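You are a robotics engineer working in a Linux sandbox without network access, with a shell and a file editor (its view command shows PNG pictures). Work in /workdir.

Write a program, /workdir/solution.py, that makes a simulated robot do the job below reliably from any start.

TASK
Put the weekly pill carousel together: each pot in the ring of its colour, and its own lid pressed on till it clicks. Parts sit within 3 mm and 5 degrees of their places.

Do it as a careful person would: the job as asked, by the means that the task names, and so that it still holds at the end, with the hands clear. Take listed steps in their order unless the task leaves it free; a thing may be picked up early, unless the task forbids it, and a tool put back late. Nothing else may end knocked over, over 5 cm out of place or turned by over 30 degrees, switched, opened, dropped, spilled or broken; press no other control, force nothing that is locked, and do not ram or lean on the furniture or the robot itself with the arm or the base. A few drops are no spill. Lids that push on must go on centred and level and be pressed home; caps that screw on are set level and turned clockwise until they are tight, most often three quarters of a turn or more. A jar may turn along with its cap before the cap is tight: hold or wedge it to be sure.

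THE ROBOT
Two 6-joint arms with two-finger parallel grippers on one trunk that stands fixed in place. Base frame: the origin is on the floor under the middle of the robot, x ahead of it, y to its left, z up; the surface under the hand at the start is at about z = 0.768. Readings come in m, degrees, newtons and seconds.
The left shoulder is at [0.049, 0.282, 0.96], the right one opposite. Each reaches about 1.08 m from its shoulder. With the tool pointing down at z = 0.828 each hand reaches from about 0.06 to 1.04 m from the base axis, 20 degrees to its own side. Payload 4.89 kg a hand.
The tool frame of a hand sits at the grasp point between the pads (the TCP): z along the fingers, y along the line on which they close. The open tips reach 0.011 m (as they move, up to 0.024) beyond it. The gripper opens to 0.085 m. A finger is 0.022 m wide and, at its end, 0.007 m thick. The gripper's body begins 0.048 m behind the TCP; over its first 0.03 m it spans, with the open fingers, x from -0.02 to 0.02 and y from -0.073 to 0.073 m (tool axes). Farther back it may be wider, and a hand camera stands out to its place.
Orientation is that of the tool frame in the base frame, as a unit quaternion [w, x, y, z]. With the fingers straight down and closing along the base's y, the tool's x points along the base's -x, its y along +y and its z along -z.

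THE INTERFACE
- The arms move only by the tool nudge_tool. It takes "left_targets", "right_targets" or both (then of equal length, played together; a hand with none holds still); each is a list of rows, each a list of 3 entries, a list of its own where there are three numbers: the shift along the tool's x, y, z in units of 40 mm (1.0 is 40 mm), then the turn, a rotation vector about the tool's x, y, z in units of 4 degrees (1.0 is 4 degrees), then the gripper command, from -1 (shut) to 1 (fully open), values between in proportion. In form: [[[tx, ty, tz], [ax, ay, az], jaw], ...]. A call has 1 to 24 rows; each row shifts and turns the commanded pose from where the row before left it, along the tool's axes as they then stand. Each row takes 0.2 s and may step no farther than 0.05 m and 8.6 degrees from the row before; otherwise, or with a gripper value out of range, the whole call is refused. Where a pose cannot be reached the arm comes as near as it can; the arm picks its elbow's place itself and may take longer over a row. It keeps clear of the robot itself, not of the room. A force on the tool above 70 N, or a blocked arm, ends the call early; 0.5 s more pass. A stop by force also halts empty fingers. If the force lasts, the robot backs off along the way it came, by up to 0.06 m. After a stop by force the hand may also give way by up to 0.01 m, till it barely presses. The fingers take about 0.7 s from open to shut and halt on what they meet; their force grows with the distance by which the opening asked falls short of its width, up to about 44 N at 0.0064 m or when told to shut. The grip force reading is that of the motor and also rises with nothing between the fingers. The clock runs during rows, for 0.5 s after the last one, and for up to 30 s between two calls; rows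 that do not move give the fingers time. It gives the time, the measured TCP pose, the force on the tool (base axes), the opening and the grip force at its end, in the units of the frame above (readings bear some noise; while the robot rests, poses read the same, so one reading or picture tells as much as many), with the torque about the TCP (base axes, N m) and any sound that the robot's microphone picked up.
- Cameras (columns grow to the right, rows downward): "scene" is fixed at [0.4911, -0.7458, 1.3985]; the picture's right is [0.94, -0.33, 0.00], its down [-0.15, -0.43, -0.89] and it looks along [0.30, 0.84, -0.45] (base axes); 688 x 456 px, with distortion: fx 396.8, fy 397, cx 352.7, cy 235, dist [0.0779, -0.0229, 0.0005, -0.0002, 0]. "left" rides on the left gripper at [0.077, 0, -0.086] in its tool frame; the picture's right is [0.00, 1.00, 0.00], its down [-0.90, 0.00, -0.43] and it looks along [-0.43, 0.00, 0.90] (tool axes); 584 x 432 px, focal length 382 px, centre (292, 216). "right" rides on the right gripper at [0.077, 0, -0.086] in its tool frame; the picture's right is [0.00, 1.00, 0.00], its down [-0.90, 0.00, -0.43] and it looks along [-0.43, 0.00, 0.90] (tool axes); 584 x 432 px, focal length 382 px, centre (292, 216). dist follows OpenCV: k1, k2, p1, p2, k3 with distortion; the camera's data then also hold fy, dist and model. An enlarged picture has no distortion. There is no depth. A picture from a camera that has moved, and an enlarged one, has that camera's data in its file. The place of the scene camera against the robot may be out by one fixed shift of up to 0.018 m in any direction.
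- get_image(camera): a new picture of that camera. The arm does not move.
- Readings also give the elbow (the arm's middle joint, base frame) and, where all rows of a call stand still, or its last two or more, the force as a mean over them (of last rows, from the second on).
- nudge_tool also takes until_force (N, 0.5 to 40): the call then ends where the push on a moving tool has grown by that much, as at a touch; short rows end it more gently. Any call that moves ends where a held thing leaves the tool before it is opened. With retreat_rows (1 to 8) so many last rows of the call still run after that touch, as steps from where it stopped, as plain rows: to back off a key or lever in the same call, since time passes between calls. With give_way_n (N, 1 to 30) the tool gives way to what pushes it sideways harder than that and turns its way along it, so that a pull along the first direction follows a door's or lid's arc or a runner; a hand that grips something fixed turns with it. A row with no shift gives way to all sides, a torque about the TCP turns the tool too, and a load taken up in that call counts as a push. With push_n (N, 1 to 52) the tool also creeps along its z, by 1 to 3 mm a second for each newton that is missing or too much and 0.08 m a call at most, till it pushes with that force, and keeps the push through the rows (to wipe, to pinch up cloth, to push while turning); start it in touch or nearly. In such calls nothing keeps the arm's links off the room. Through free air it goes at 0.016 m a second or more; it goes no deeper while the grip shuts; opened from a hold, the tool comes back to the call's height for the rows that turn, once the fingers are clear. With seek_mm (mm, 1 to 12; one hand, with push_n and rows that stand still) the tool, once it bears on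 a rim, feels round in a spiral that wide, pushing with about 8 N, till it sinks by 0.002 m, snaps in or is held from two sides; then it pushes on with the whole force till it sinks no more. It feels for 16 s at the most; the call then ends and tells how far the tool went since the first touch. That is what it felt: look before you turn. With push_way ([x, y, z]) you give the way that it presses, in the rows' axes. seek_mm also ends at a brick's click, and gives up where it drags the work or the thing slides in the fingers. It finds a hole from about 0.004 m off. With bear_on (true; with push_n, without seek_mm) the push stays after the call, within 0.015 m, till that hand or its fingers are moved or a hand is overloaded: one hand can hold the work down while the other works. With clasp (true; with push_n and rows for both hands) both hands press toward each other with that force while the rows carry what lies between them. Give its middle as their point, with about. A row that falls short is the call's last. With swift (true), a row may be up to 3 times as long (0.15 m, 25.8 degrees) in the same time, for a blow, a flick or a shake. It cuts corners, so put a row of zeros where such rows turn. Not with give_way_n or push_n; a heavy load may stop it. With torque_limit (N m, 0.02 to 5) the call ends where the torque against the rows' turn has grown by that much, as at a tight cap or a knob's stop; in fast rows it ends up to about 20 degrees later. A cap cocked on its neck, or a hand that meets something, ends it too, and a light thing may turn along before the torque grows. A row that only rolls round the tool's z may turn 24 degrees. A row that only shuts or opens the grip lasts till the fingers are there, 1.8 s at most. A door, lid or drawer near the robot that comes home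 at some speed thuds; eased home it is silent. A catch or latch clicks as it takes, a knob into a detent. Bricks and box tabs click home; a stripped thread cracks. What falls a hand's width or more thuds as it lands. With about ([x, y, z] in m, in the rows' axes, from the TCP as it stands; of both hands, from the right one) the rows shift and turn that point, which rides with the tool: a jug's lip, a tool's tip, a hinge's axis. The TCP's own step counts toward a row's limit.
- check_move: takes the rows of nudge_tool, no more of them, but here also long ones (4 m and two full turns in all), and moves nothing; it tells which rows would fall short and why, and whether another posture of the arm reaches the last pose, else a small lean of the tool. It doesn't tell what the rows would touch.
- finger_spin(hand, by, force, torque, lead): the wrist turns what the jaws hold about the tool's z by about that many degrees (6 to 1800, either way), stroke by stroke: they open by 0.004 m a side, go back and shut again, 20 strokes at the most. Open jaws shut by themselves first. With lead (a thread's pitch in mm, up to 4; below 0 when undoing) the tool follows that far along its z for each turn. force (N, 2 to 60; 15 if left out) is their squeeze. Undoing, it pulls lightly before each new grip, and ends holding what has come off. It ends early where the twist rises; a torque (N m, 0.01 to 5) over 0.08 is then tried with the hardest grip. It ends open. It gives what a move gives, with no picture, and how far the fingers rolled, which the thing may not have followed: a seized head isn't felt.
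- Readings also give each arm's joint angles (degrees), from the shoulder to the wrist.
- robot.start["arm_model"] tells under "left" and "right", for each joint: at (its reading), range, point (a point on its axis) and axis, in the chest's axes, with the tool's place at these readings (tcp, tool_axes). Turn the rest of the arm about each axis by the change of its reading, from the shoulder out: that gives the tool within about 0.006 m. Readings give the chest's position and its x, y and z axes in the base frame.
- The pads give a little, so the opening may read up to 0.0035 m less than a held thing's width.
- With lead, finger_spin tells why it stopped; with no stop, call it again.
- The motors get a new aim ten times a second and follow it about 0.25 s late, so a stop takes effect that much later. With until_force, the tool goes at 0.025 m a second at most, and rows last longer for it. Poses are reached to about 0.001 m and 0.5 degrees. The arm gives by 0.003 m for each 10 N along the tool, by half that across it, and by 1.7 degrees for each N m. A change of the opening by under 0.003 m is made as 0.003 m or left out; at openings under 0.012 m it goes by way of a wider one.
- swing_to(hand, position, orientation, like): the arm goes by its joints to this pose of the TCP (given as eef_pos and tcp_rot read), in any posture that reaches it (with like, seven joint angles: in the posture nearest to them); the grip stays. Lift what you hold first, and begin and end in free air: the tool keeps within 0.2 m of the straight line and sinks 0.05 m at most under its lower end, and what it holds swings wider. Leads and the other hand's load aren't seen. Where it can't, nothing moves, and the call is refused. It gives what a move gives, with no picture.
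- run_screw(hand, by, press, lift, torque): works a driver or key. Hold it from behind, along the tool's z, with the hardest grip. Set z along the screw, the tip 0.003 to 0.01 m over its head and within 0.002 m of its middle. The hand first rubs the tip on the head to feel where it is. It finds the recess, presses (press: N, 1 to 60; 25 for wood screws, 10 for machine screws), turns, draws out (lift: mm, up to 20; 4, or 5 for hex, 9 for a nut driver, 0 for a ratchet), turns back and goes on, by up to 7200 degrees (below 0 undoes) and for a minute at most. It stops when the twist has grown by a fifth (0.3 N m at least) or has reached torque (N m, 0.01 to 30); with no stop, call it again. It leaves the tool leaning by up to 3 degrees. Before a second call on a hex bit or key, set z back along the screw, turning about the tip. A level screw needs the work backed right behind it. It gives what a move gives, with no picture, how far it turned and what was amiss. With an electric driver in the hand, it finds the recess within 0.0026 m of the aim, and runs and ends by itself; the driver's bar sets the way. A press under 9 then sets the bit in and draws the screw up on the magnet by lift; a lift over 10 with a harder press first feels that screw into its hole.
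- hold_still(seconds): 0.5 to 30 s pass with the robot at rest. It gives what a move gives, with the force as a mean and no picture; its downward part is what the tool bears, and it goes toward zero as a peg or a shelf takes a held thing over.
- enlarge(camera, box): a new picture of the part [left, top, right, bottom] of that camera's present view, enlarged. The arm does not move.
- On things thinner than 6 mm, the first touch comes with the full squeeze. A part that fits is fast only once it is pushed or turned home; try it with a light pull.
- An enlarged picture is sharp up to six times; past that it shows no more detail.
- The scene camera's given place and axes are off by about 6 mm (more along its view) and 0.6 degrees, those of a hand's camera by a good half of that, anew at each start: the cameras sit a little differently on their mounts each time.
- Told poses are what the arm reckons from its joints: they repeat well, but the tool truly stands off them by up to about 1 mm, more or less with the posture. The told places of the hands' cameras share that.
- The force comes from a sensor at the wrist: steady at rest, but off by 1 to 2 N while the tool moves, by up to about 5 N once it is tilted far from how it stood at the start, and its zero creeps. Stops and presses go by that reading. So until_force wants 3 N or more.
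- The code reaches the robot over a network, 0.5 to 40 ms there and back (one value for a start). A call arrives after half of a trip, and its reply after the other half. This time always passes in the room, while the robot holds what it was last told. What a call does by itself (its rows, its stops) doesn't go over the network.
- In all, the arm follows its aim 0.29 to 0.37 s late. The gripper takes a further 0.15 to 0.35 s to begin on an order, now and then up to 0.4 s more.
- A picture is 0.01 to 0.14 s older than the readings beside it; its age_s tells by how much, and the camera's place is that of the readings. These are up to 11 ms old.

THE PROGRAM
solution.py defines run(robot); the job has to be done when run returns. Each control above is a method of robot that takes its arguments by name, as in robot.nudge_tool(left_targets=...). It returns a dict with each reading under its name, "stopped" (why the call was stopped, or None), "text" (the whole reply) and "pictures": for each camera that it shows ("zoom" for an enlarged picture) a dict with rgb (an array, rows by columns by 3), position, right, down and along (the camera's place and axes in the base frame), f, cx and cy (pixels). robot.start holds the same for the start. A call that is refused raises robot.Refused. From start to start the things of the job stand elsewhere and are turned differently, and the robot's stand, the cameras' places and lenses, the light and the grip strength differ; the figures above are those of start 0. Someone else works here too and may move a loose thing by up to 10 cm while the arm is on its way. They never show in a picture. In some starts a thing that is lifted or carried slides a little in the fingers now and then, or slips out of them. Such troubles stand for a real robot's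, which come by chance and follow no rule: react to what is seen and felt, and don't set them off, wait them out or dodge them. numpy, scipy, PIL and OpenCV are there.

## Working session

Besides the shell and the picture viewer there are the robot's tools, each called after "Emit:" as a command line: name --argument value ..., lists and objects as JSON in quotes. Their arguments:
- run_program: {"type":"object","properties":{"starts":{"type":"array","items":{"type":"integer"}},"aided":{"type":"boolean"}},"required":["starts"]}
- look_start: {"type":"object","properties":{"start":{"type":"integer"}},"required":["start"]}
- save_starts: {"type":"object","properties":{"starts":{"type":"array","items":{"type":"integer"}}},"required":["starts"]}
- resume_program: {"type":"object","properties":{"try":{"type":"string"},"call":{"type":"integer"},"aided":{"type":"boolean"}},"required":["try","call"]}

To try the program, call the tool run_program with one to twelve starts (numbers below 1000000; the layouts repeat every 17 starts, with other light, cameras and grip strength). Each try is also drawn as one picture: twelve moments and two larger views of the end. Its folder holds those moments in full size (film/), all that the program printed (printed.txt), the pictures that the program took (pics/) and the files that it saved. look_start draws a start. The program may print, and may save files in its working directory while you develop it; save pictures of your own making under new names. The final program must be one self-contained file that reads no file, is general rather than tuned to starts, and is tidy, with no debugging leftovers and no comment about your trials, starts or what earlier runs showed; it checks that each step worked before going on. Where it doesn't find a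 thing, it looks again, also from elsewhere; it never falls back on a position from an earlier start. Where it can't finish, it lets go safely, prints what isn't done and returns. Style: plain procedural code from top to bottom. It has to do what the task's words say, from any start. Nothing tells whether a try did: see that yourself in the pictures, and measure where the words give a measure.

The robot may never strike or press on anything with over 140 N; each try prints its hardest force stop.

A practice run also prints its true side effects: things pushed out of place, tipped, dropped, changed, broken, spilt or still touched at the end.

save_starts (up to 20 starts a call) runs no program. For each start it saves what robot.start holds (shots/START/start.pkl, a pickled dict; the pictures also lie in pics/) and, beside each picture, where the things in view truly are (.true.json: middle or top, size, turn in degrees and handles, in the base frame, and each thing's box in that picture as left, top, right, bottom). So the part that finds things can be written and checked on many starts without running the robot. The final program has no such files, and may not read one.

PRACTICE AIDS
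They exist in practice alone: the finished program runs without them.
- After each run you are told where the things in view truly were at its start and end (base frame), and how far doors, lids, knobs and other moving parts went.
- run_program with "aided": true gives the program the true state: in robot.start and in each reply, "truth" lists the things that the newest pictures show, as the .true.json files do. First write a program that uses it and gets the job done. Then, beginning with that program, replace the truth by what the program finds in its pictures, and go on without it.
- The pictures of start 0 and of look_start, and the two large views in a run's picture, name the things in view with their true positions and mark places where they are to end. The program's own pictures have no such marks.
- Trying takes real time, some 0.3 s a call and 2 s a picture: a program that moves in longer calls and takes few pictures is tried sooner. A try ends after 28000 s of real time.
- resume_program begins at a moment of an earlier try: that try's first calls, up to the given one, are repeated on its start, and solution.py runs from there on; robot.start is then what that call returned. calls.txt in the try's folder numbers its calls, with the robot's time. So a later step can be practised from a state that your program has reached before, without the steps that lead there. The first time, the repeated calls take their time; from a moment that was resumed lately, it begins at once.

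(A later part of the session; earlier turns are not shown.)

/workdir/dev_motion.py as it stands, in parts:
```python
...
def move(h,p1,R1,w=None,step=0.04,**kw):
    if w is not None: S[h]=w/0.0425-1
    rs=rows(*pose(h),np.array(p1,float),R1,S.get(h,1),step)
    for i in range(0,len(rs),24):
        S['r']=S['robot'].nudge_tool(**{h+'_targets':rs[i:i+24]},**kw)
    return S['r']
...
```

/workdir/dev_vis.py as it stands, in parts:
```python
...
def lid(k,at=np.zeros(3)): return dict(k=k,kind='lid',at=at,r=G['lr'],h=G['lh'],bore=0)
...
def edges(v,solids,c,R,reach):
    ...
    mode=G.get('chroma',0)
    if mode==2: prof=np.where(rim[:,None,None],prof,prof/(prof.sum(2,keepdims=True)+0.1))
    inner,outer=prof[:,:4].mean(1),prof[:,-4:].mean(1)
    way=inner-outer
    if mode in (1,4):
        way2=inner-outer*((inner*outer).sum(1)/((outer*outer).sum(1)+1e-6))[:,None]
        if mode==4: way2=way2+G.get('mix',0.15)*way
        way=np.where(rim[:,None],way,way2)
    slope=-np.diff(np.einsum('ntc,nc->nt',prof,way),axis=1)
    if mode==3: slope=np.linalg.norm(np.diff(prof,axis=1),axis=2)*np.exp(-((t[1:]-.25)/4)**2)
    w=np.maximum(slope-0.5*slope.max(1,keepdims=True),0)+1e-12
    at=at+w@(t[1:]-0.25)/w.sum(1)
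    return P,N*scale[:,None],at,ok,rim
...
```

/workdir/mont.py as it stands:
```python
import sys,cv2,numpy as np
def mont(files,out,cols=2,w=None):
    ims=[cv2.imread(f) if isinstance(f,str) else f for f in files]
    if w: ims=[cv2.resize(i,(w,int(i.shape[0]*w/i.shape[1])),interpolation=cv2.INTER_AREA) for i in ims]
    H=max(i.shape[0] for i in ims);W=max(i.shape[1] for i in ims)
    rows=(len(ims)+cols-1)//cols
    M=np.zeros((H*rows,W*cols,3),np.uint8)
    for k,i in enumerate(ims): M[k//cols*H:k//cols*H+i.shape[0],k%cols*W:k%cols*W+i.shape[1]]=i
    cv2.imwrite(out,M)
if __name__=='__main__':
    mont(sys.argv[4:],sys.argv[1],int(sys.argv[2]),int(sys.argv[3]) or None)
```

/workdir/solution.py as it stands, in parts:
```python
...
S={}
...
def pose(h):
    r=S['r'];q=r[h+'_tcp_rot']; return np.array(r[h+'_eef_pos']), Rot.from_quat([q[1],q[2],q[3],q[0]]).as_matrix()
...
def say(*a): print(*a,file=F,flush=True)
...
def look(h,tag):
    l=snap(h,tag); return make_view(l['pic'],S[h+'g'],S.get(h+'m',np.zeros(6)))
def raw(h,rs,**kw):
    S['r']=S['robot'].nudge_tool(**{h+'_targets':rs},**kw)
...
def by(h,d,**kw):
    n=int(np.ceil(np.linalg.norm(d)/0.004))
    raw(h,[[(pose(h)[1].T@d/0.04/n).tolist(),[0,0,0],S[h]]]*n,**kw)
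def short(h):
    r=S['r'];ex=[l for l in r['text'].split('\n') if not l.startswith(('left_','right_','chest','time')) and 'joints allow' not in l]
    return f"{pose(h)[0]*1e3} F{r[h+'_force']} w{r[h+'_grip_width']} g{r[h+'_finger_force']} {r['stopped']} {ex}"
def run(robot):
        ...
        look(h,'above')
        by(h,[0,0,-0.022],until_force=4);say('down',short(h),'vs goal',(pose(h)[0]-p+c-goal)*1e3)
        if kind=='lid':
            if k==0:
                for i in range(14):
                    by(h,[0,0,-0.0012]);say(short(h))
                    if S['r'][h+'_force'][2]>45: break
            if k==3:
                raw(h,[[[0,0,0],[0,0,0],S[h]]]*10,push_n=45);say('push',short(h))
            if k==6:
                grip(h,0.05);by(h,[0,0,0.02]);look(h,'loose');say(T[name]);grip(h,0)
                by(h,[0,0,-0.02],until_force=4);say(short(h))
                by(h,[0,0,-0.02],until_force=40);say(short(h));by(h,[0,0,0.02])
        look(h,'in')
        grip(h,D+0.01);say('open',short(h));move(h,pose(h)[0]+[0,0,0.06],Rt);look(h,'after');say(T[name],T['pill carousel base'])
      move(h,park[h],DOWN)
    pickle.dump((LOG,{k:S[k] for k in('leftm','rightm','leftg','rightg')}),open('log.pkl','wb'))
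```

Emit:
run_program --starts '[6]' --aided true

```text
start 6: the program ran to its end; ended at 201 s after 171 calls; force stops 0; side effects: none; picture: runs/005_start6/film.png
truly, at the start (base frame, m): pill carousel base middle [0.796, -0.051, 0.788], turned -87.0 degrees; red pill pot middle [0.716, 0.155, 0.796], turned -87.0 degrees; orange pill pot middle [0.859, 0.092, 0.796], turned -87.0 degrees; yellow pill pot middle [0.848, 0.243, 0.796], turned -168.0 degrees; green pill pot middle [0.69, 0.094, 0.796], turned -82.0 degrees; blue pill pot middle [0.856, 0.162, 0.796], turned -87.0 degrees; purple pill pot middle [0.789, 0.089, 0.796], turned -87.0 degrees; pink pill pot middle [0.786, 0.159, 0.796], turned -87.0 degrees; red pot lid middle [0.876, -0.257, 0.783], turned -87.0 degrees; orange pot lid middle [0.699, -0.355, 0.782], turned 166.0 degrees; yellow pot lid middle [0.873, -0.326, 0.783], turned -51.0 degrees; green pot lid middle [0.873, -0.187, 0.783], turned -87.0 degrees; blue pot lid middle [0.702, -0.279, 0.783], turned -142.0 degrees; purple pot lid middle [0.767, -0.342, 0.783], turned 97.0 degrees; pink pot lid middle [0.79, -0.264, 0.783], turned -25.0 degrees; tablet middle [0.683, -0.478, 0.778], turned 3.0 degrees
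truly, at the end (base frame, m): pill carousel base middle [0.798, -0.049, 0.788], turned -87.0 degrees; red pill pot middle [0.857, -0.046, 0.804], turned -164.0 degrees; orange pill pot middle [0.859, 0.092, 0.796], turned -87.0 degrees; yellow pill pot middle [0.849, 0.243, 0.796], turned -168.0 degrees; green pill pot middle [0.748, -0.077, 0.804], turned -141.0 degrees; blue pill pot middle [0.856, 0.162, 0.796], turned -87.0 degrees; purple pill pot middle [0.743, 0.054, 0.796], turned -86.0 degrees; pink pill pot middle [0.832, -0.002, 0.804], turned -122.0 degrees; red pot lid middle [0.857, -0.046, 0.82], turned -175.0 degrees; orange pot lid middle [0.699, -0.355, 0.782], turned 166.0 degrees; yellow pot lid middle [0.873, -0.326, 0.783], turned -51.0 degrees; green pot lid middle [0.748, -0.077, 0.82], turned -143.0 degrees; blue pot lid middle [0.702, -0.279, 0.783], turned -142.0 degrees; purple pot lid middle [0.767, -0.342, 0.783], turned 97.0 degrees; pink pot lid middle [0.832, -0.002, 0.82], turned -61.0 degrees; tablet middle [0.683, -0.478, 0.778], turned 3.0 degrees
truly, parts that move: ultraviolet sanitiser start button slides from 0 (shut) to 3 (open) mm: -0 at the start, -0 to -0 on the way, -0 at the end; hearing aid dryer start button slides from 0 (shut) to 3 (open) mm: -0 at the start, -0 to -0 on the way, -0 at the end; sunday lid turns from 0 (shut) to 115 (open) degrees: -0 at the start, -0 to -0 on the way, -0 at the end; ultraviolet sanitiser lid turns from 0 (shut) to 105 (open) degrees: -0 at the start, -0 to -0 on the way, -0 at the end; battery charger lid turns from 0 (shut) to 105 (open) degrees: -0 at the start, -0 to -0 on the way, -0 at the end
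```

```bash
cd /workdir; cut -c1-330 runs/005*/dbg.txt
```

```text
== red pill pot [716.88 155.26 794.53] [0.716, 0.155, 0.796] 0.8670886075949367
[716.9 154.8 821.1] F[-0.3, 0.2, 0.7] w0.0605 g0.0 None []
grip [717.4 154.2 821.4] F[-0.6, 0.4, 0.8] w0.0361 g41.9 None []
held [-0.37  0.18 27.15] [ 0.43 -0.39] 0.6867469879518072 [840.22 -52.41 851.55] [0.84, -0.051, 0.853] 0
base [796.06 -51.15 784.27] [796.12 -50.78 784.86] [0.11 0.05] 0.5300950369588173
err [ 1.26 -1.85  0.7 ]
err [ 1.36 -1.85  0.4 ]
err [1.46 0.25 0.5 ]
down [854.4 -48.  829.5] F[-0.3, -0.2, 0.3] w0.0361 g41.5 stopped in row 6 (left hand): the force on the tool changed by as much as was asked; the commanded pose now lies on the row's line, as far along as the tool got ["stopped in row 6 (left hand): the force on the tool changed by as much as was asked; the commanded pose now l
open [854.4 -48.1 829.6] F[-0.4, 0.1, 0.4] w0.0455 g0.1 None []
{'name': 'red pill pot', 'centre': [0.854, -0.047, 0.804], 'size': [0.036, 0.036, 0.036], 'yaw': -164.0, 'tilt': 0, 'foot_top_z': [0.786, 0.822]} {'name': 'pill carousel base', 'centre': [0.796, -0.051, 0.788], 'size': [0.168, 0.168, 0.02], 'yaw': -87.0, 'tilt': 0, 'foot_top_z': [0.778, 0.798]}
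== green pill pot [690.68  93.91 794.46] [0.69, 0.094, 0.796] 0.8375
[690.9  94.1 821.5] F[-0.6, -0.4, 0.5] w0.0607 g0.0 None []
grip [690.9  94.1 821.4] F[-0.4, -0.3, 0.7] w0.0356 g41.9 None []
held [-0.45 -0.27 26.43] [0.56 0.48] 0.7168674698795181 [ 760.02 -104.95  852.37] [0.76, -0.104, 0.853] 0
base [795.87 -51.04 785.02] [796.12 -50.78 784.86] [ 0.06 -0.1 ] 0.5036958817317846
err [ 0.25  0.37 -0.05]
err [ 0.35  0.37 -0.15]
err [-0.35 -0.33 -0.15]
down [745.4 -78.5 829.4] F[-0.2, 0.2, 1.1] w0.0356 g42.4 stopped in row 6 (left hand): the force on the tool changed by as much as was asked; the commanded pose now lies on the row's line, as far along as the tool got ["stopped in row 6 (left hand): the force on the tool changed by as much as was asked; the commanded pose now li
open [745.4 -78.5 829.4] F[-0.1, 0.1, 0.7] w0.0464 g0.0 None []
{'name': 'green pill pot', 'centre': [0.745, -0.078, 0.804], 'size': [0.036, 0.036, 0.036], 'yaw': -143.0, 'tilt': 0, 'foot_top_z': [0.786, 0.822]} {'name': 'pill carousel base', 'centre': [0.796, -0.05, 0.788], 'size': [0.168, 0.168, 0.02], 'yaw': -87.0, 'tilt': 0, 'foot_top_z': [0.778, 0.798]}
== pink pill pot [786.6  158.8  794.41] [0.786, 0.159, 0.796] 1.0
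[786.7 159.3 821.2] F[-0.5, 0.3, 0.6] w0.0605 g0.0 None []
grip [786.2 159.  821.4] F[-0.6, 0.3, 0.3] w0.0361 g41.3 None []
held [ 0.46  0.12 26.87] [-0.25  0.69] 0.7771084337349398 [854.28 -21.38 851.43] [0.854, -0.021, 0.852] 1
base [796.31 -50.13 784.68] [796.12 -50.78 784.86] [ 0.08 -0.08] 0.48148148148148145
err [ 0.91  0.02 -0.33]
err [-0.69  0.22  0.17]
err [-0.09 -0.58 -0.03]
down [830.1  -4.1 829.4] F[-0.3, -0.4, 1.5] w0.0361 g41.4 stopped in row 6 (left hand): the force on the tool changed by as much as was asked; the commanded pose now lies on the row's line, as far along as the tool got ["stopped in row 6 (left hand): the force on the tool changed by as much as was asked; the commanded pose now l
open [830.1  -4.1 829.4] F[-0.1, -0.3, 0.5] w0.0455 g0.0 None []
{'name': 'pink pill pot', 'centre': [0.829, -0.003, 0.804], 'size': [0.036, 0.036, 0.036], 'yaw': -123.0, 'tilt': 0, 'foot_top_z': [0.786, 0.822]} {'name': 'pill carousel base', 'centre': [0.796, -0.05, 0.788], 'size': [0.168, 0.168, 0.02], 'yaw': -87.0, 'tilt': 0, 'foot_top_z': [0.778, 0.798]}
== red pot lid [ 877.59 -256.09  780.51] [0.876, -0.257, 0.783] 1.0
touch [ 877.3 -256.1  798.5] F[0.4, -0.5, 0.5] w0.0504 g0.4 stopped in row 4 (right hand): the force on the tool changed by as much as was asked; the commanded pose now lies on the row's line, as far along as the tool got ["stopped in row 4 (right hand): the force on the tool changed by as much as was asked; the commanded pose n
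[ 877.2 -256.2  799.5] F[0.5, -0.1, 0.1] w0.0504 g0.0 None []
grip [ 877.7 -255.8  800.1] F[0.5, 0.0, -0.5] w0.0425 g41.8 None []
held [ 0.87  0.37 18.75] [ 0.1  -0.01] 0.8717948717948718 [854.9  -78.43 851.16] [0.855, -0.078, 0.853] 0
base [795.86 -49.38 784.58] [796.12 -50.78 784.86] [0.39 0.05] 0.3386243386243386
pot [ 0.22 -0.55  0.06] 0.7115384615384616
err [-0.1  -1.17  0.18]
err [ 0.3   0.33 -1.02]
err [0.2  0.23 0.18]
down [854.2 -47.6 838.6] F[-0.1, -0.2, 0.8] w0.0425 g41.7 stopped in row 5 (right hand): the force on the tool changed by as much as was asked; the commanded pose now lies on the row's line, as far along as the tool got ["stopped in row 5 (right hand): the force on the tool changed by as much as was asked; the commanded pose now
[854.1 -47.6 838.6] F[0.2, -0.3, 1.7] w0.0425 g42.3 None []
[854.2 -47.6 838.5] F[-0.2, -0.1, 3.6] w0.0425 g42.1 None []
[853.9 -47.7 838.3] F[-0.5, -0.4, 7.1] w0.0425 g41.6 None []
[854.1 -47.6 838.3] F[-0.5, -0.5, 8.5] w0.0425 g42.0 None []
[853.9 -47.8 838.2] F[-0.3, -0.3, 10.8] w0.0425 g41.6 None []
[854.3 -47.6 838.1] F[-1.6, -1.0, 12.0] w0.0425 g42.0 None []
[854.  -47.8 838.1] F[-0.4, 0.3, 14.2] w0.0425 g41.5 None []
[854.4 -47.8 838.3] F[-2.0, -0.6, 16.1] w0.0425 g41.4 None []
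[854.  -47.9 837.2] F[-2.0, 0.2, 16.2] w0.0425 g41.2 None ['heard: snap']
[854.1 -47.8 837.2] F[-3.2, -0.9, 17.7] w0.0425 g41.9 None []
[854.2 -47.7 837.2] F[-4.2, -1.5, 20.9] w0.0425 g41.6 None []
[854.3 -47.7 837.1] F[-4.6, -1.6, 22.5] w0.0425 g41.6 None []
[854.4 -47.6 837. ] F[-4.9, -1.5, 24.7] w0.0425 g41.7 None []
[854.4 -47.7 836.9] F[-2.9, -0.9, 25.6] w0.0425 g41.7 None []
open [854.1 -47.7 837.4] F[-0.5, -0.2, -0.6] w0.0519 g0.1 None []
{'name': 'red pot lid', 'centre': [0.854, -0.047, 0.82], 'size': [0.042, 0.042, 0.01], 'yaw': -175.0, 'tilt': 0, 'foot_top_z': [0.815, 0.826]} {'name': 'pill carousel base', 'centre': [0.796, -0.05, 0.788], 'size': [0.168, 0.168, 0.02], 'yaw': -87.0, 'tilt': 0, 'foot_top_z': [0.778, 0.798]}
== green pot lid [ 873.95 -186.27  780.97] [0.873, -0.187, 0.783] 1.0
touch [ 873.1 -186.2  798.6] F[0.0, -0.7, -0.2] w0.0499 g0.0 stopped in row 4 (right hand): the force on the tool changed by as much as was asked; the commanded pose now lies on the row's line, as far along as the tool got ["stopped in row 4 (right hand): the force on the tool changed by as much as was asked; the commanded pose 
[ 874.3 -186.2  800.4] F[-0.2, -0.3, -0.9] w0.0499 g0.1 None []
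grip [ 874.3 -186.1  800.5] F[0.1, -0.3, -1.3] w0.0425 g41.3 None []
held [ 0.54  0.24 19.33] [-0.21 -0.03] 0.8589743589743589 [ 759.92 -104.77  851.47] [0.759, -0.105, 0.853] 0
base [796.09 -49.46 785.02] [796.12 -50.78 784.86] [-0.1  -0.17] 0.453091684434968
pot [ 0.3  -0.13 -0.03] 0.7243589743589743
err [ 0.56  0.64 -0.16]
err [-0.14  0.14 -0.06]
err [ 0.16 -0.86  1.14]
down [745.7 -77.9 839. ] F[0.3, 0.6, 0.3] w0.0425 g41.5 stopped in row 5 (right hand): the force on the tool changed by as much as was asked; the commanded pose now lies on the row's line, as far along as the tool got ["stopped in row 5 (right hand): the force on the tool changed by as much as was asked; the commanded pose now l
push [747.  -78.4 819.7] F[-6.2, -3.6, 41.8] w0.0416 g39.2 None ['heard: snap']
open [748.2 -78.6 819.9] F[-0.8, 0.2, -0.5] w0.0524 g0.0 None []
{'name': 'green pot lid', 'centre': [0.748, -0.077, 0.82], 'size': [0.042, 0.042, 0.01], 'yaw': -143.0, 'tilt': 0, 'foot_top_z': [0.815, 0.826]} {'name': 'pill carousel base', 'centre': [0.798, -0.049, 0.788], 'size': [0.168, 0.168, 0.02], 'yaw': -87.0, 'tilt': 0, 'foot_top_z': [0.778, 0.798]}
== pink pot lid [ 790.37 -262.57  781.41] [0.79, -0.263, 0.783] 0.9473684210526315
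touch [ 790.3 -262.9  798.6] F[0.4, -0.2, 1.1] w0.0504 g0.0 stopped in row 4 (right hand): the force on the tool changed by as much as was asked; the commanded pose now lies on the row's line, as far along as the tool got ["stopped in row 4 (right hand): the force on the tool changed by as much as was asked; the commanded pose n
[ 790.2 -262.6  800.3] F[0.5, 0.0, -0.2] w0.0504 g0.1 None []
grip [ 790.5 -262.5  800.5] F[0.6, 0.3, -0.5] w0.0425 g41.0 None []
held [ 0.31  0.15 18.87] [-0.43 -0.55] 0.7948717948717948 [854.28 -20.94 851.23] [0.854, -0.021, 0.852] 1
base [798.3  -48.35 784.88] [796.12 -50.78 784.86] [ 0.04 -0.04] 0.45406546990496305
pot [ 0.33 -0.48 -0.03] 0.7088607594936709
err [-0.26 -0.3   0.14]
err [-0.36  0.1   0.34]
err [-0.36  0.1   0.34]
down [831.8  -2.1 839.3] F[-0.1, 0.5, 0.1] w0.0425 g40.8 stopped in row 5 (right hand): the force on the tool changed by as much as was asked; the commanded pose now lies on the row's line, as far along as the tool got ["stopped in row 5 (right hand): the force on the tool changed by as much as was asked; the commanded pose now 
{'name': 'pink pot lid', 'centre': [0.831, -0.002, 0.822], 'size': [0.042, 0.042, 0.01], 'yaw': -61.0, 'tilt': 0, 'foot_top_z': [0.816, 0.827]}
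[831.3  -2.3 850.7] F[0.1, 0.0, 0.3] w0.0 g31.8 stopped in row 4 (right hand): the force on the tool changed by as much as was asked; the commanded pose now lies on the row's line, as far along as the tool got ["stopped in row 4 (right hand): the force on the tool changed by as much as was asked; the commanded pose now lies on t
[832.5  -1.4 848.7] F[-5.0, -1.7, 30.2] w0.0 g31.5 None ['heard: snap']
open [831.4  -2.3 850.5] F[0.0, 0.2, -0.5] w0.0528 g0.0 None []
{'name': 'pink pot lid', 'centre': [0.832, -0.002, 0.82], 'size': [0.042, 0.042, 0.01], 'yaw': -61.0, 'tilt': 0, 'foot_top_z': [0.815, 0.826]} {'name': 'pill carousel base', 'centre': [0.798, -0.049, 0.788], 'size': [0.168, 0.168, 0.02], 'yaw': -87.0, 'tilt': 0, 'foot_top_z': [0.778, 0.798]}
```

```bash
cd /workdir; grep -o "tip z.*\|vs goal.*" runs/005*/dbg.txt; cat > tmp/v.py <<'EOF'
import pickle,sys
sys.path.insert(0,'.')
from mont import mont
L,_=pickle.load(open('runs/005_start6/log.pkl','rb'))
t=[l['tag'] for l in L]
I=[t.index('held green pill pot'),t.index('held green pill pot')+1,t.index('held green pill pot')+3,t.index('under'),t.index('held green pot lid'),t.index('held green pot lid')+1,t.index('held green pot lid')+3,t.index('loose'),len(t)-1]
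mont([L[i]['pic']['rgb'][...,::-1] for i in I],'tmp/a.png',3,520)
EOF
python3 tmp/v.py
```

```text
vs goal [ 0.94 -0.45  0.2 ]
vs goal [ 0.15 -0.07 -0.05]
vs goal [-0.21 -0.62 -0.17]
tip z 777.4895299405051
vs goal [ 0.7   0.47 -0.38]
tip z 777.5895299405051
vs goal [ 0.04  0.06 -1.14]
tip z 777.5895299405051
vs goal [-0.24 -0.2  -0.44]
```

View /workdir/tmp/a.png

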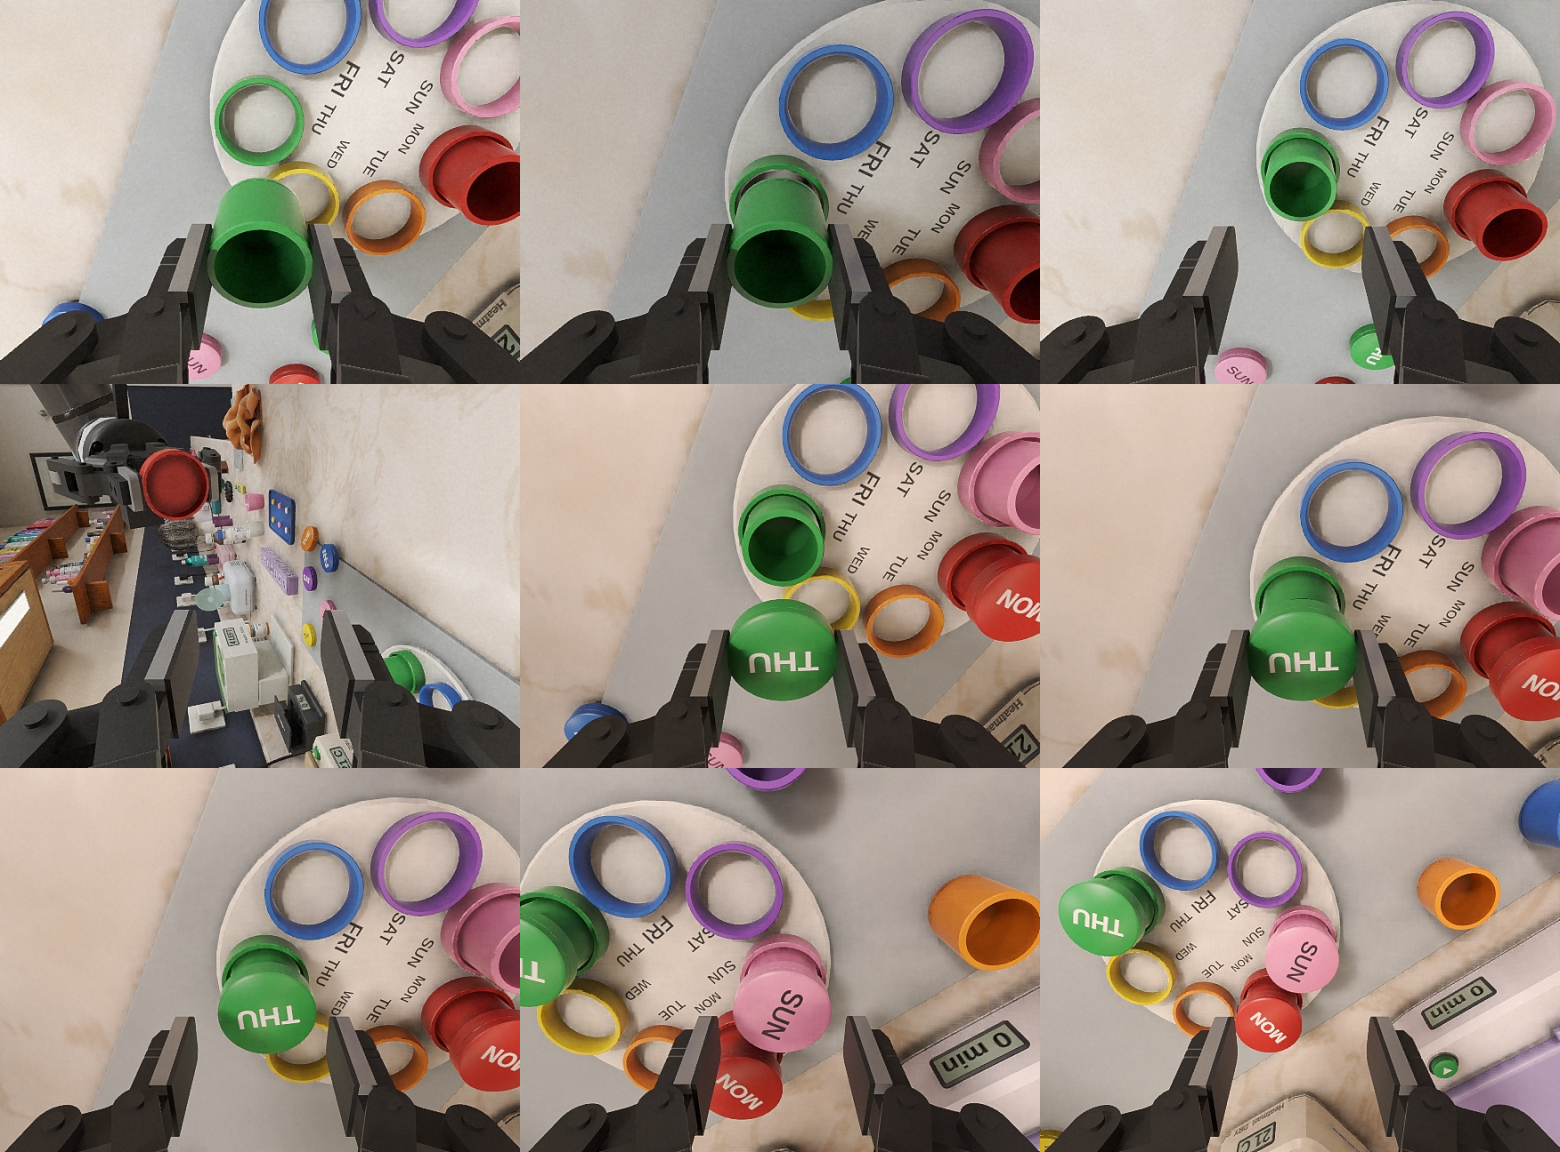

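```bash
cd /workdir; python3 - <<'EOF'
s=open('solution.py').read()
s=s.replace("""{r['stopped']} {ex}\"""","""{bool(r['stopped'])} {[e for e in ex if 'stopped' not in e]}\"""")
s=s.replace("for k in (0,3,6):","for k in (3,):")
s=s.replace("        look(h,'above')\n","""        if kind=='pot':
            by(h,[0,0,0.01])
            for ax in range(3):
                p0=pose(h)[0];o=[]
                for d in [0,0,.3,.3,.3,.3,.3,.3,.3,-.3,-.3,-.3,-.3,-.3,-.3,-.3,5,-5,-5,5,5,-5,-5,5]:
                    by(h,np.eye(3)[ax]*d/1e3+1e-9);o.append((pose(h)[0]-p0)*1e3)
                say(ax,'\\n',np.array(o).T.round(1))
        for off in (1.0,1.5,2.0,2.5,3.2):
            a2=aim+np.array([off/1e3,0,0])
            for i in range(4):
                e=a2-pose(h)[0]
                if np.linalg.norm(e)>0.0003: by(h,e)
            e=pose(h)[0]-aim
            by(h,[0,0,-0.022],until_force=5);say('off',e*1e3,'->',(pose(h)[0]-p+c-goal)*1e3,short(h))
            by(h,[0,0,aim[2]-pose(h)[0][2]]);look(h,'off');say(T['pill carousel base']['centre'],T['green pill pot']['centre'],T[name]['tilt'])
        for i in range(3): by(h,aim-pose(h)[0]+1e-9)
""")
s=s.replace("raw(h,[[[0,0,0],[0,0,0],S[h]]]*10,push_n=45);say('push',short(h))","raw(h,[[[0,0,0],[0,0,0],S[h]]]*5,push_n=10,seek_mm=4);say('seek',short(h),list(S['r']))")
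open('solution.py','w').write(s)
EOF
```

```text
(no output)
```

Emit:
run_program --starts '[3]' --aided true

```text
start 3: the program ran to its end; ended at 240 s after 210 calls; force stops 0; side effects: none; picture: runs/006_start3/film.png
truly, at the start (base frame, m): pill carousel base middle [0.733, 0.055, 0.782], turned -89.0 degrees; red pill pot middle [0.66, 0.264, 0.79], turned -89.0 degrees; orange pill pot middle [0.801, 0.196, 0.79], turned -89.0 degrees; yellow pill pot middle [0.787, 0.35, 0.79], turned 4.0 degrees; green pill pot middle [0.542, 0.145, 0.784], turned 146.0 degrees; blue pill pot middle [0.847, 0.295, 0.789], turned -115.0 degrees; purple pill pot middle [0.731, 0.195, 0.79], turned -89.0 degrees; pink pill pot middle [0.73, 0.265, 0.79], turned -89.0 degrees; red pot lid middle [0.805, -0.154, 0.777], turned -89.0 degrees; orange pot lid middle [0.639, -0.249, 0.777], turned 35.0 degrees; yellow pot lid middle [0.735, -0.155, 0.777], turned -89.0 degrees; green pot lid middle [0.833, -0.275, 0.776], turned 96.0 degrees; blue pot lid middle [0.713, -0.216, 0.777], turned 91.0 degrees; purple pot lid middle [0.673, -0.146, 0.777], turned -16.0 degrees; pink pot lid middle [0.734, -0.085, 0.777], turned -89.0 degrees; water jug middle [0.747, 0.498, 0.834], turned 21.0 degrees
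truly, at the end (base frame, m): pill carousel base middle [0.723, 0.085, 0.782], turned -89.0 degrees; red pill pot middle [0.66, 0.264, 0.79], turned -89.0 degrees; orange pill pot middle [0.801, 0.196, 0.79], turned -89.0 degrees; yellow pill pot middle [0.788, 0.35, 0.79], turned 4.0 degrees; green pill pot middle [0.671, 0.058, 0.798], turned 97.0 degrees; blue pill pot middle [0.847, 0.295, 0.789], turned -115.0 degrees; purple pill pot middle [0.731, 0.195, 0.79], turned -89.0 degrees; pink pill pot middle [0.73, 0.265, 0.79], turned -89.0 degrees; red pot lid middle [0.805, -0.154, 0.777], turned -89.0 degrees; orange pot lid middle [0.639, -0.249, 0.777], turned 35.0 degrees; yellow pot lid middle [0.735, -0.155, 0.777], turned -89.0 degrees; blue pot lid middle [0.713, -0.216, 0.777], turned 91.0 degrees; purple pot lid middle [0.673, -0.146, 0.777], turned -16.0 degrees; pink pot lid middle [0.734, -0.085, 0.777], turned -89.0 degrees; tablet middle [0.625, -0.461, 0.773], turned 1.0 degrees; tablet middle [0.625, -0.416, 0.773], turned 1.0 degrees
truly, parts that move: ultraviolet sanitiser start button slides from 0 (shut) to 3 (open) mm: -0 at the start, -0 to -0 on the way, -0 at the end; hearing aid dryer start button slides from 0 (shut) to 3 (open) mm: -0 at the start, -0 to -0 on the way, -0 at the end; sunday lid turns from 0 (shut) to 115 (open) degrees: -0 at the start, -0 to -0 on the way, -0 at the end; monday lid turns from 0 (shut) to 115 (open) degrees: -0 at the start, -0 to -0 on the way, -0 at the end
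```

```bash
cd /workdir; cut -c1-430 runs/006*/dbg.txt | grep -v "^{"
```

```text
== green pill pot [543.68 145.63 780.98] [0.542, 0.145, 0.784] 0.9
[543.5 145.7 808.5] F[0.6, -0.6, -0.3] w0.0605 g0.1 False []
grip [543.4 145.7 808.4] F[0.7, -0.6, -0.3] w0.0353 g29.5 False []
held [-0.26  0.23 26.7 ] [0.68 0.18] 0.8192771084337349 [677.12  26.63 843.6 ] [0.676, 0.028, 0.846] 0
base [714.87  78.94 777.99] [714.93  79.15 778.09] [-0.12  0.03] 0.673728813559322
err [-0.03 -0.1  -0.2 ]
err [ 0.07 -0.1  -0.3 ]
err [ 0.07 -0.1  -0.3 ]
0 
 [[ 0.   0.   0.   0.   1.   1.5  1.5  1.5  2.5  2.4  2.4  1.4  1.4  0.3  0.5  0.5  5.1  0.6 -4.6 -0.5  4.9  0.4 -4.5 -0.5]
 [ 0.   0.   0.   0.  -0.7  0.4  0.4  0.4  0.1  0.2  0.1  0.2  0.2 -0.3 -0.2 -0.2  0.1  0.   0.   0.   0.1 -0.5  0.2 -0.3]
 [-0.2 -0.2 -0.2 -0.2 -0.2 -0.5 -0.4 -0.5 -0.6 -0.5 -0.5  0.3  0.2  0.3  0.2  0.2  0.2 -0.1  0.1  0.  -0.3  0.7 -0.3 -0.3]]
1 
 [[ 0.   0.   0.3  0.2  0.3  0.2  0.6  0.6  0.6  0.6  0.6  0.6  0.6  0.3  0.3  0.3  0.9  0.8  0.5  0.5  0.7  0.4  0.4  1. ]
 [-0.1 -0.1  0.7  0.7  0.7  0.7  1.7  1.7  1.7  1.7  1.7  1.7  1.7  0.7  0.7  0.7  5.1  0.7 -4.6  0.6  4.6  0.3 -4.9  0.3]
 [ 0.2  0.2  0.2  0.2  0.1  0.1 -0.1 -0.1 -0.1 -0.1 -0.1 -0.1 -0.1  0.1  0.1  0.2  0.6  0.5  0.5  0.3  0.3  0.2  0.2  1.1]]
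2 
 [[ 0.   0.   0.   0.   0.  -0.2 -0.2 -0.2  0.   0.  -0.2 -0.2 -0.2 -0.1 -0.1 -0.1 -0.2 -0.4 -0.3 -0.1 -0.2 -0.3 -0.4 -0.2]
 [ 0.   0.   0.   0.   0.  -0.2 -0.2 -0.2 -0.4 -0.4 -0.3 -0.3 -0.3 -0.2 -0.2 -0.2 -0.1 -0.3 -0.3 -0.1 -0.3 -0.4 -0.3 -0.2]
 [-0.1 -0.1 -0.1 -0.1 -0.1  0.8  0.8  0.8  1.7  1.7  0.7  0.7  0.7 -0.3 -0.2 -0.2  3.9 -0.5 -5.6 -0.8  4.4 -0.8 -5.9 -0.6]]
off [ 0.43  0.6  -0.2 ] -> [ 0.83  0.3  -3.  ] [663.6  53.4 819.6] F[0.6, 0.0, 0.7] w0.0353 g29.7 True []
[0.715, 0.08, 0.782] [0.663, 0.055, 0.818] 0
off [ 1.53 -0.1  -0.4 ] -> [ 1.13 -0.2  -2.8 ] [663.9  52.9 819.8] F[1.2, -0.2, 0.2] w0.0353 g29.9 True []
[0.715, 0.08, 0.782] [0.663, 0.055, 0.818] 0
off [ 2.13 -0.    0.1 ] -> [ 2.43 -0.3  -3.1 ] [665.2  52.8 819.5] F[1.2, 0.1, 0.3] w0.0353 g29.6 True []
[0.716, 0.08, 0.782] [0.664, 0.054, 0.818] 0
off [ 3.03 -0.3   0.3 ] -> [ 2.73 -0.2  -3.  ] [665.5  52.9 819.6] F[1.3, -0.7, -0.2] w0.0353 g29.8 True []
[0.717, 0.08, 0.782] [0.665, 0.055, 0.818] 0
off [ 3.13 -0.1   0.3 ] -> [ 3.53 -0.2  -3.  ] [666.3  52.9 819.6] F[0.5, 0.1, 4.1] w0.0353 g29.9 False []
[0.717, 0.08, 0.782] [0.665, 0.054, 0.816] 0
down [662.7  53.  831.3] F[2.2, -0.3, -0.5] w0.0353 g30.0 True [] vs goal [-0.07 -0.1   8.7 ]
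open [662.7  53.  831.3] F[1.7, -0.3, -0.4] w0.0455 g0.1 False []
== green pot lid [ 836.52 -275.67  773.43] [0.833, -0.275, 0.776] 0.6973684210526315
touch [ 836.6 -276.   793.2] F[-0.3, 0.1, 1.2] w0.0504 g0.0 True [] tip z 772.189529940505
[ 836.5 -275.9  793.3] F[0.0, 0.4, 0.3] w0.0504 g0.1 False []
grip [ 836.4 -275.2  794.4] F[-1.5, 0.2, 4.5] w0.0428 g29.6 False []
held [-1.31 -3.82 18.03] [ -7.39 -11.84] 0.8846153846153846 [672.46  23.07 846.98] [0.673, 0.029, 0.846] 12
base [712.49  80.4  785.  ] [714.93  79.15 778.09] [-0.44 -0.93] 0.33718487394957986
pot [-0.61 -1.   -0.04] 0.5064935064935064
err [ 0.58  0.41 -0.38]
err [ 0.58 -0.69 -0.18]
err [-0.52  0.01 -0.28]
off [ 1.22 -0.81  0.28] -> [ 0.82 -0.71  4.08] [665.9  52.  842.2] F[-0.2, 0.0, -0.4] w0.0428 g29.7 True []
[0.717, 0.081, 0.782] [0.666, 0.056, 0.798] 11
off [ 1.72 -0.41 -0.12] -> [ 1.82 -0.21 -0.32] [666.9  52.5 837.8] F[-0.4, 0.1, 1.2] w0.0428 g29.7 True []
[0.717, 0.081, 0.782] [0.666, 0.056, 0.798] 11
off [ 2.02  0.59 -0.52] -> [ 2.12  0.59 -0.42] [667.2  53.3 837.7] F[-0.9, -0.3, 1.9] w0.0428 g29.7 True []
[0.719, 0.082, 0.782] [0.667, 0.057, 0.798] 11
off [2.42 0.89 0.48] -> [ 2.52  0.79 -0.82] [667.6  53.5 837.3] F[-0.8, 0.4, 1.8] w0.0428 g29.3 True []
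[0.721, 0.084, 0.782] [0.669, 0.059, 0.798] 11
off [ 2.22  0.89 -0.12] -> [ 2.52  0.79 -0.72] [667.6  53.5 837.4] F[-0.5, 0.4, 2.0] w0.0428 g29.7 True []
[0.721, 0.084, 0.782] [0.669, 0.059, 0.798] 11
down [665.6  53.5 838.7] F[-0.6, 0.1, 1.3] w0.0428 g29.4 True [] vs goal [0.52 0.79 0.58]
seek [665.7  53.6 838.4] F[-1.6, 0.6, 8.0] w0.0428 g29.1 False ['the right tool went since the first touch: [0.0003, 0.0003, -0.0001]'] ['stopped', 'text', 'time_s', 'left_eef_pos', 'left_tcp_rot', 'left_force', 'left_mean force', 'left_ft_torque', 'left_grip_width', 'left_finger_force', 'left_joint angles', 'left_elbow', 'right_eef_pos', 'right_tcp_rot', 'right_force', 'right_mean force', 'right_ft_torque', 'right_grip_width'
open [665.5  53.4 838.6] F[-0.6, -0.1, 0.3] w0.0524 g0.1 False []
```

```bash
cd /workdir; cat > core.py <<'EOF'
"""Put the weekly pill carousel together: first the pots, then their lids.

Rings, pots and lids are cylinders whose outlines are fitted to the pictures of the
hand cameras. The cameras are first calibrated on the carousel's rings. Lengths are
in metres, in the base frame unless said otherwise.
"""
import itertools

import cv2
import numpy as np
from scipy.optimize import least_squares
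from scipy.spatial import ConvexHull
from scipy.spatial.transform import Rotation

AHEAD, LEFT, UP = np.eye(3)
TOOL_DOWN = np.diag([-1.0, 1.0, -1.0])
SIDE = {"left": 1, "right": -1}
ROUGH_TOP_Z = 0.768
CAMERA_AT = np.array([0.077, 0.0, -0.086])
FULL_OPEN = 0.085

# Hue range (degrees) and least saturation, clockwise round the carousel.
COLOURS = {
    "red": (-10, 12, 0.36), "orange": (14, 41, 0.46), "yellow": (42, 70, 0.38),
    "green": (105, 150, 0.22), "blue": (203, 235, 0.36), "purple": (252, 288, 0.33),
    "pink": (296, 349, 0.13),
}
NAMES = list(COLOURS)
ORDER = ["red", "orange", "yellow", "green", "blue", "pink", "purple"]

# Radius, height and radius of the bore.
SHAPES = {
    "ring": (0.0218, 0.0123, 0.01895), "pot": (0.0179, 0.0354, 0.01515),
    "lid": (0.0212, 0.0095, 0.0), "disc": (0.084, 0.008, 0.0), "bump": (0.008, 0.004, 0.0),
}
RING_CIRCLE = 0.0578
BOARD_THICKNESS = 0.006
OVER_RING = {"disc": -0.0102, "pot": 0.0118, "lid": 0.0282}  # middle over the ring's middle
ENTRY = {"pot": 0.017, "lid": 0.013}  # where going in begins, over the seat
HARDEST_PRESS = 55.0

world = {}


class Trouble(Exception):
    """A step did not work."""


# ---------------------------------------------------------------- geometry

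def norm(v):
    return float(np.linalg.norm(v))


def unit(v):
    return np.asarray(v, float) / (norm(v) + 1e-12)


def spin(vector):
    return Rotation.from_rotvec(vector).as_matrix()


def spin_of(matrix):
    return Rotation.from_matrix(matrix).as_rotvec()


def turn(axis, degrees):
    return spin(np.multiply.outer(np.radians(degrees), unit(axis)))


def angle(a, b):
    return np.degrees(np.arccos(np.clip(a @ b, -1, 1)))


def align(a, b):
    """The shortest rotation that takes direction a to direction b."""
    axis = np.cross(a, b)
    if norm(axis) < 1e-8:
        axis = np.cross(a, [0.6, 0.64, 0.48])
    return turn(axis, angle(a, b))


def solid(kind, colour, at, axis=UP):
    return {"kind": kind, "colour": colour, "at": np.array(at, float), "axis": unit(axis),
            "frame": align(UP, unit(axis))}


def carried(part, rotation, shift):
    """The part after a rigid motion."""
    return solid(part["kind"], part["colour"], rotation @ part["at"] + shift, rotation @ part["axis"])


def gap_to(part, points):
    """Distance of points from a cylinder, below zero inside it."""
    radius, height, _ = SHAPES[part["kind"]]
    q = (points - part["at"]) @ part["frame"]
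    across, along = np.hypot(q[..., 0], q[..., 1]) - radius, np.abs(q[..., 2]) - height / 2
    return np.hypot(np.maximum(across, 0), np.maximum(along, 0)) + np.minimum(np.maximum(across, along), 0)


def first_hit(part, eye, rays):
    """Where rays enter a slightly grown cylinder, in ray lengths; infinite if they miss it."""
    radius, height, _ = SHAPES[part["kind"]]
    e, d = (eye - part["at"]) @ part["frame"], rays @ part["frame"]
    a, b = (d[:, :2] ** 2).sum(1) + 1e-12, d[:, :2] @ e[:2]
    square = b * b - a * (e[:2] @ e[:2] - (radius + 0.0008) ** 2)
    root = np.sqrt(np.maximum(square, 0))
    ends = (np.array([[-1], [1]]) * (height / 2 + 0.0008) - e[2]) / (d[:, 2] + 1e-12)
    near, far = np.maximum((-b - root) / a, ends.min(0)), np.minimum((-b + root) / a, ends.max(0))
    return np.where((square > 0) & (near < far), near, np.inf)


def circle(count):
    a = np.linspace(0, -2 * np.pi, count, endpoint=False)
    return np.c_[np.cos(a), np.sin(a), np.zeros(count)]


def rim_points(part, grow=0.0):
    radius, height, _ = SHAPES[part["kind"]]
    rims = [(radius + grow) * circle(24) + end * (height / 2 + grow) * UP for end in (1, -1)]
    return part["at"] + np.vstack(rims) @ part["frame"].T


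def tip_z(width):
    """How far the finger tips stand beyond the TCP at this opening."""
    return np.sqrt(0.05715 ** 2 - (width / 2 - 0.0052) ** 2) - 0.0326


def box_points(xs, ys, zs, counts):
    return np.array(list(itertools.product(*map(np.linspace, *zip(xs, ys, zs), counts))))


def finger_boxes(width):
    """Pad, backing and linkage of both fingers, as points in the tool frame."""
    y, z = width / 2, tip_z(width)
    boxes = [box_points((-0.011, 0.011), (y, y + 0.007), (z - 0.037, z), (5, 2, 4)),
             box_points((-0.008, 0.008), (y + 0.007, y + 0.0135), (z - 0.04, z - 0.006), (3, 2, 3)),
             box_points((-0.015, 0.015), (y, y + 0.032), (z - 0.06, z - 0.04), (2, 3, 2))]
    return boxes + [b * [1, -1, 1] for b in boxes]


def hand_points(width):
    """Fingers, palm, connector, camera and wrist, as points in the tool frame."""
    return np.vstack(finger_boxes(width) + [
        box_points((-0.012, 0.012), (-0.07, 0.07), (-0.085, -0.06), (2, 2, 2)),
        box_points((-0.056, -0.032), (-0.015, 0.015), (-0.122, -0.085), (2, 2, 2)),
        box_points((0.064, 0.097), (-0.02, 0.02), (-0.118, -0.086), (2, 2, 2)),
        0.038 * circle(12) - 0.104 * UP, 0.045 * circle(12) - 0.24 * UP])


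def slack(hand, positions, rotations):
    """How much the arm could still stretch at these tool poses."""
    model = world["start"]["arm_model"][hand]
    points, axes = np.array(model["point"]), np.array(model["axis"])
    links = sum(norm(np.cross(points[b] - points[a], axes[1])) for a, b in ((1, 3), (3, 4)))
    offset = (points[5] - points[0]) @ axes[1]
    wrist = abs((points[6] - points[5]) @ axes[5])
    tool = abs((model["tcp"] - points[5]) @ axes[6])
    w = positions - tool * rotations[..., 2] - points[0] - world["start"]["chest position"]
    heading = np.arctan2(w[..., 1], w[..., 0]) - np.arcsin(np.clip(offset / np.hypot(w[..., 0], w[..., 1]), -1, 1))
    hinge = np.stack([-np.sin(heading), np.cos(heading), 0 * heading], -1)
    out = np.cross(rotations[..., 2], hinge)
    out /= np.linalg.norm(out, axis=-1, keepdims=True) + 1e-9
    return links - np.linalg.norm(w - offset * hinge - wrist * out, axis=-1)


def yaw_of(rotations):
    """Turn of the tool about the upright, in degrees; zero with the camera toward the robot."""
    m = rotations @ TOOL_DOWN
    return np.degrees(np.arctan2(m[..., 1, 0] - m[..., 0, 1], m[..., 0, 0] + m[..., 1, 1]))


# ---------------------------------------------------------------- what stands where

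def hub():
    return np.mean([ring["at"] for ring in world["rings"]], 0)


def seat(kind, colour):
    """A part as it sits when it is home."""
    ring = world["rings"][NAMES.index(colour)]
    return solid(kind, colour, ring["at"] + OVER_RING[kind] * ring["axis"], ring["axis"])


def carousel():
    return world["rings"] + [seat(*key) for key in world["home"]]


def all_but(kind, colour):
    return [p for p in carousel() + list(world["loose"].values()) if (p["kind"], p["colour"]) != (kind, colour)]


def offsets(part, goal):
    """How far a part is off a goal: sideways, upward and in degrees."""
    d = (part["at"] - goal["at"]) @ goal["frame"]
    return norm(d[:2]), d[2], angle(part["axis"], goal["axis"])


# ---------------------------------------------------------------- moving

def measured(hand):
    w, x, y, z = world["reading"][hand + "_tcp_rot"]
    return np.array(world["reading"][hand + "_eef_pos"]), Rotation.from_quat([x, y, z, w]).as_matrix()


def opening(hand):
    return world["reading"][hand + "_grip_width"]


def force(hand):
    return np.array(world["reading"][hand + "_force"])


def play(hand, poses, **options):
    """Lead the commanded pose through these poses. Tells whether the arm was stopped."""
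    for first in range(0, len(poses), 24):
        rows = []
        for position, rotation in poses[first:first + 24]:
            p, r = world["aim"][hand]
            rows.append([((position - p) @ r / 0.04).tolist(), (np.degrees(spin_of(r.T @ rotation)) / 4).tolist(),
                         float(2 * world["jaw"][hand] / FULL_OPEN - 1)])
            world["aim"][hand] = position, rotation
        reading = world["reading"] = world["robot"].nudge_tool(**{hand + "_targets": rows}, **options)
        world["clicked"] |= any(word in str(reading.get("heard")) for word in ("snap", "click"))
        if reading["stopped"]:
            world["aim"][hand] = measured(hand)
            return True
    return False


def line(start, end, step):
    """Poses along a straight line; yaw and lean change evenly, so the wrist never winds up."""
    yaws = [yaw_of(r) for _, r in (start, end)]
    leans = [spin_of(align(-UP, r[:, 2])) for _, r in (start, end)]
    degrees = np.hypot(yaws[1] - yaws[0], np.degrees(norm(leans[1] - leans[0])))
    count = int(max(norm(end[0] - start[0]) / step, degrees / 6.5)) + 1
    return [(start[0] + t * (end[0] - start[0]),
             spin(leans[0] + t * (leans[1] - leans[0])) @ turn(UP, yaws[0] + t * (yaws[1] - yaws[0])) @ TOOL_DOWN)
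            for t in np.arange(1, count + 1) / count]


def move(hand, *waypoints, step=0.04):
    """Move through free air, and check that the hand got there with what it holds."""
    stops = [world["aim"][hand], *waypoints]
    if play(hand, [pose for a, b in zip(stops, stops[1:]) for pose in line(a, b, step)]):
        raise Trouble(world["reading"]["stopped"])
    (p, r), (true_p, true_r) = world["aim"][hand], measured(hand)
    error, twist = true_p - p, spin_of(true_r @ r.T)
    share = 0.3 if norm(error) < 0.002 else 1.0  # small errors are mostly the joints' play
    world["aim"][hand] = p + share * error, spin(share * twist) @ r
    if norm(error) > 0.012:
        raise Trouble("the arm fell short of its aim")


def feel_to(hand, position, rotation, step):
    """Move slowly till the pose is reached or something is touched. Tells whether it touched."""
    return play(hand, line(world["aim"][hand], (position, rotation), step), until_force=4.5)


def set_jaw(hand, width):
    world["jaw"][hand] = width
    play(hand, [world["aim"][hand]] * 3)


def raised(pose, level):
    """The pose, lifted where need be till all of the hand is above this level."""
    position, rotation = pose
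    lowest = position[2] + (hand_points(0.04) @ rotation[2]).min()
    return position + max(0, level - lowest) * UP, rotation


def hop(hand, pose, height):
    """Up, across at this height over the worktop, and down."""
    level = world["top"] + height
    over = [raised(world["aim"][hand], level), raised(pose, level)]
    for position, rotation in over:
        for _ in range(30):
            if slack(hand, position, rotation) < 0.006:
                position -= 0.004 * outward(hand, position)
    move(hand, *over, pose)


def park(hand):
    if hand not in world["parked"]:
        hop(hand, (np.array([0.42, 0.5 * SIDE[hand], world["top"] + 0.26]), TOOL_DOWN), 0.17)
        world["parked"].add(hand)


def travel(hand, pose, height=0.16):
    """Take one hand to a pose, with the other out of its way."""
    park("left" if hand == "right" else "right")
    world["parked"].discard(hand)
    hop(hand, pose, height)


def outward(hand, point):
    shoulder = np.array(world["start"]["arm_model"][hand]["point"][0])
    return unit((point - shoulder) * [1, 1, 0])


def nearer_hand(point):
    return "left" if point[1] > 0 else "right"


def view_pose(hand, point, distance, yaw=0, lean=0, roll=0, off_axis=19):
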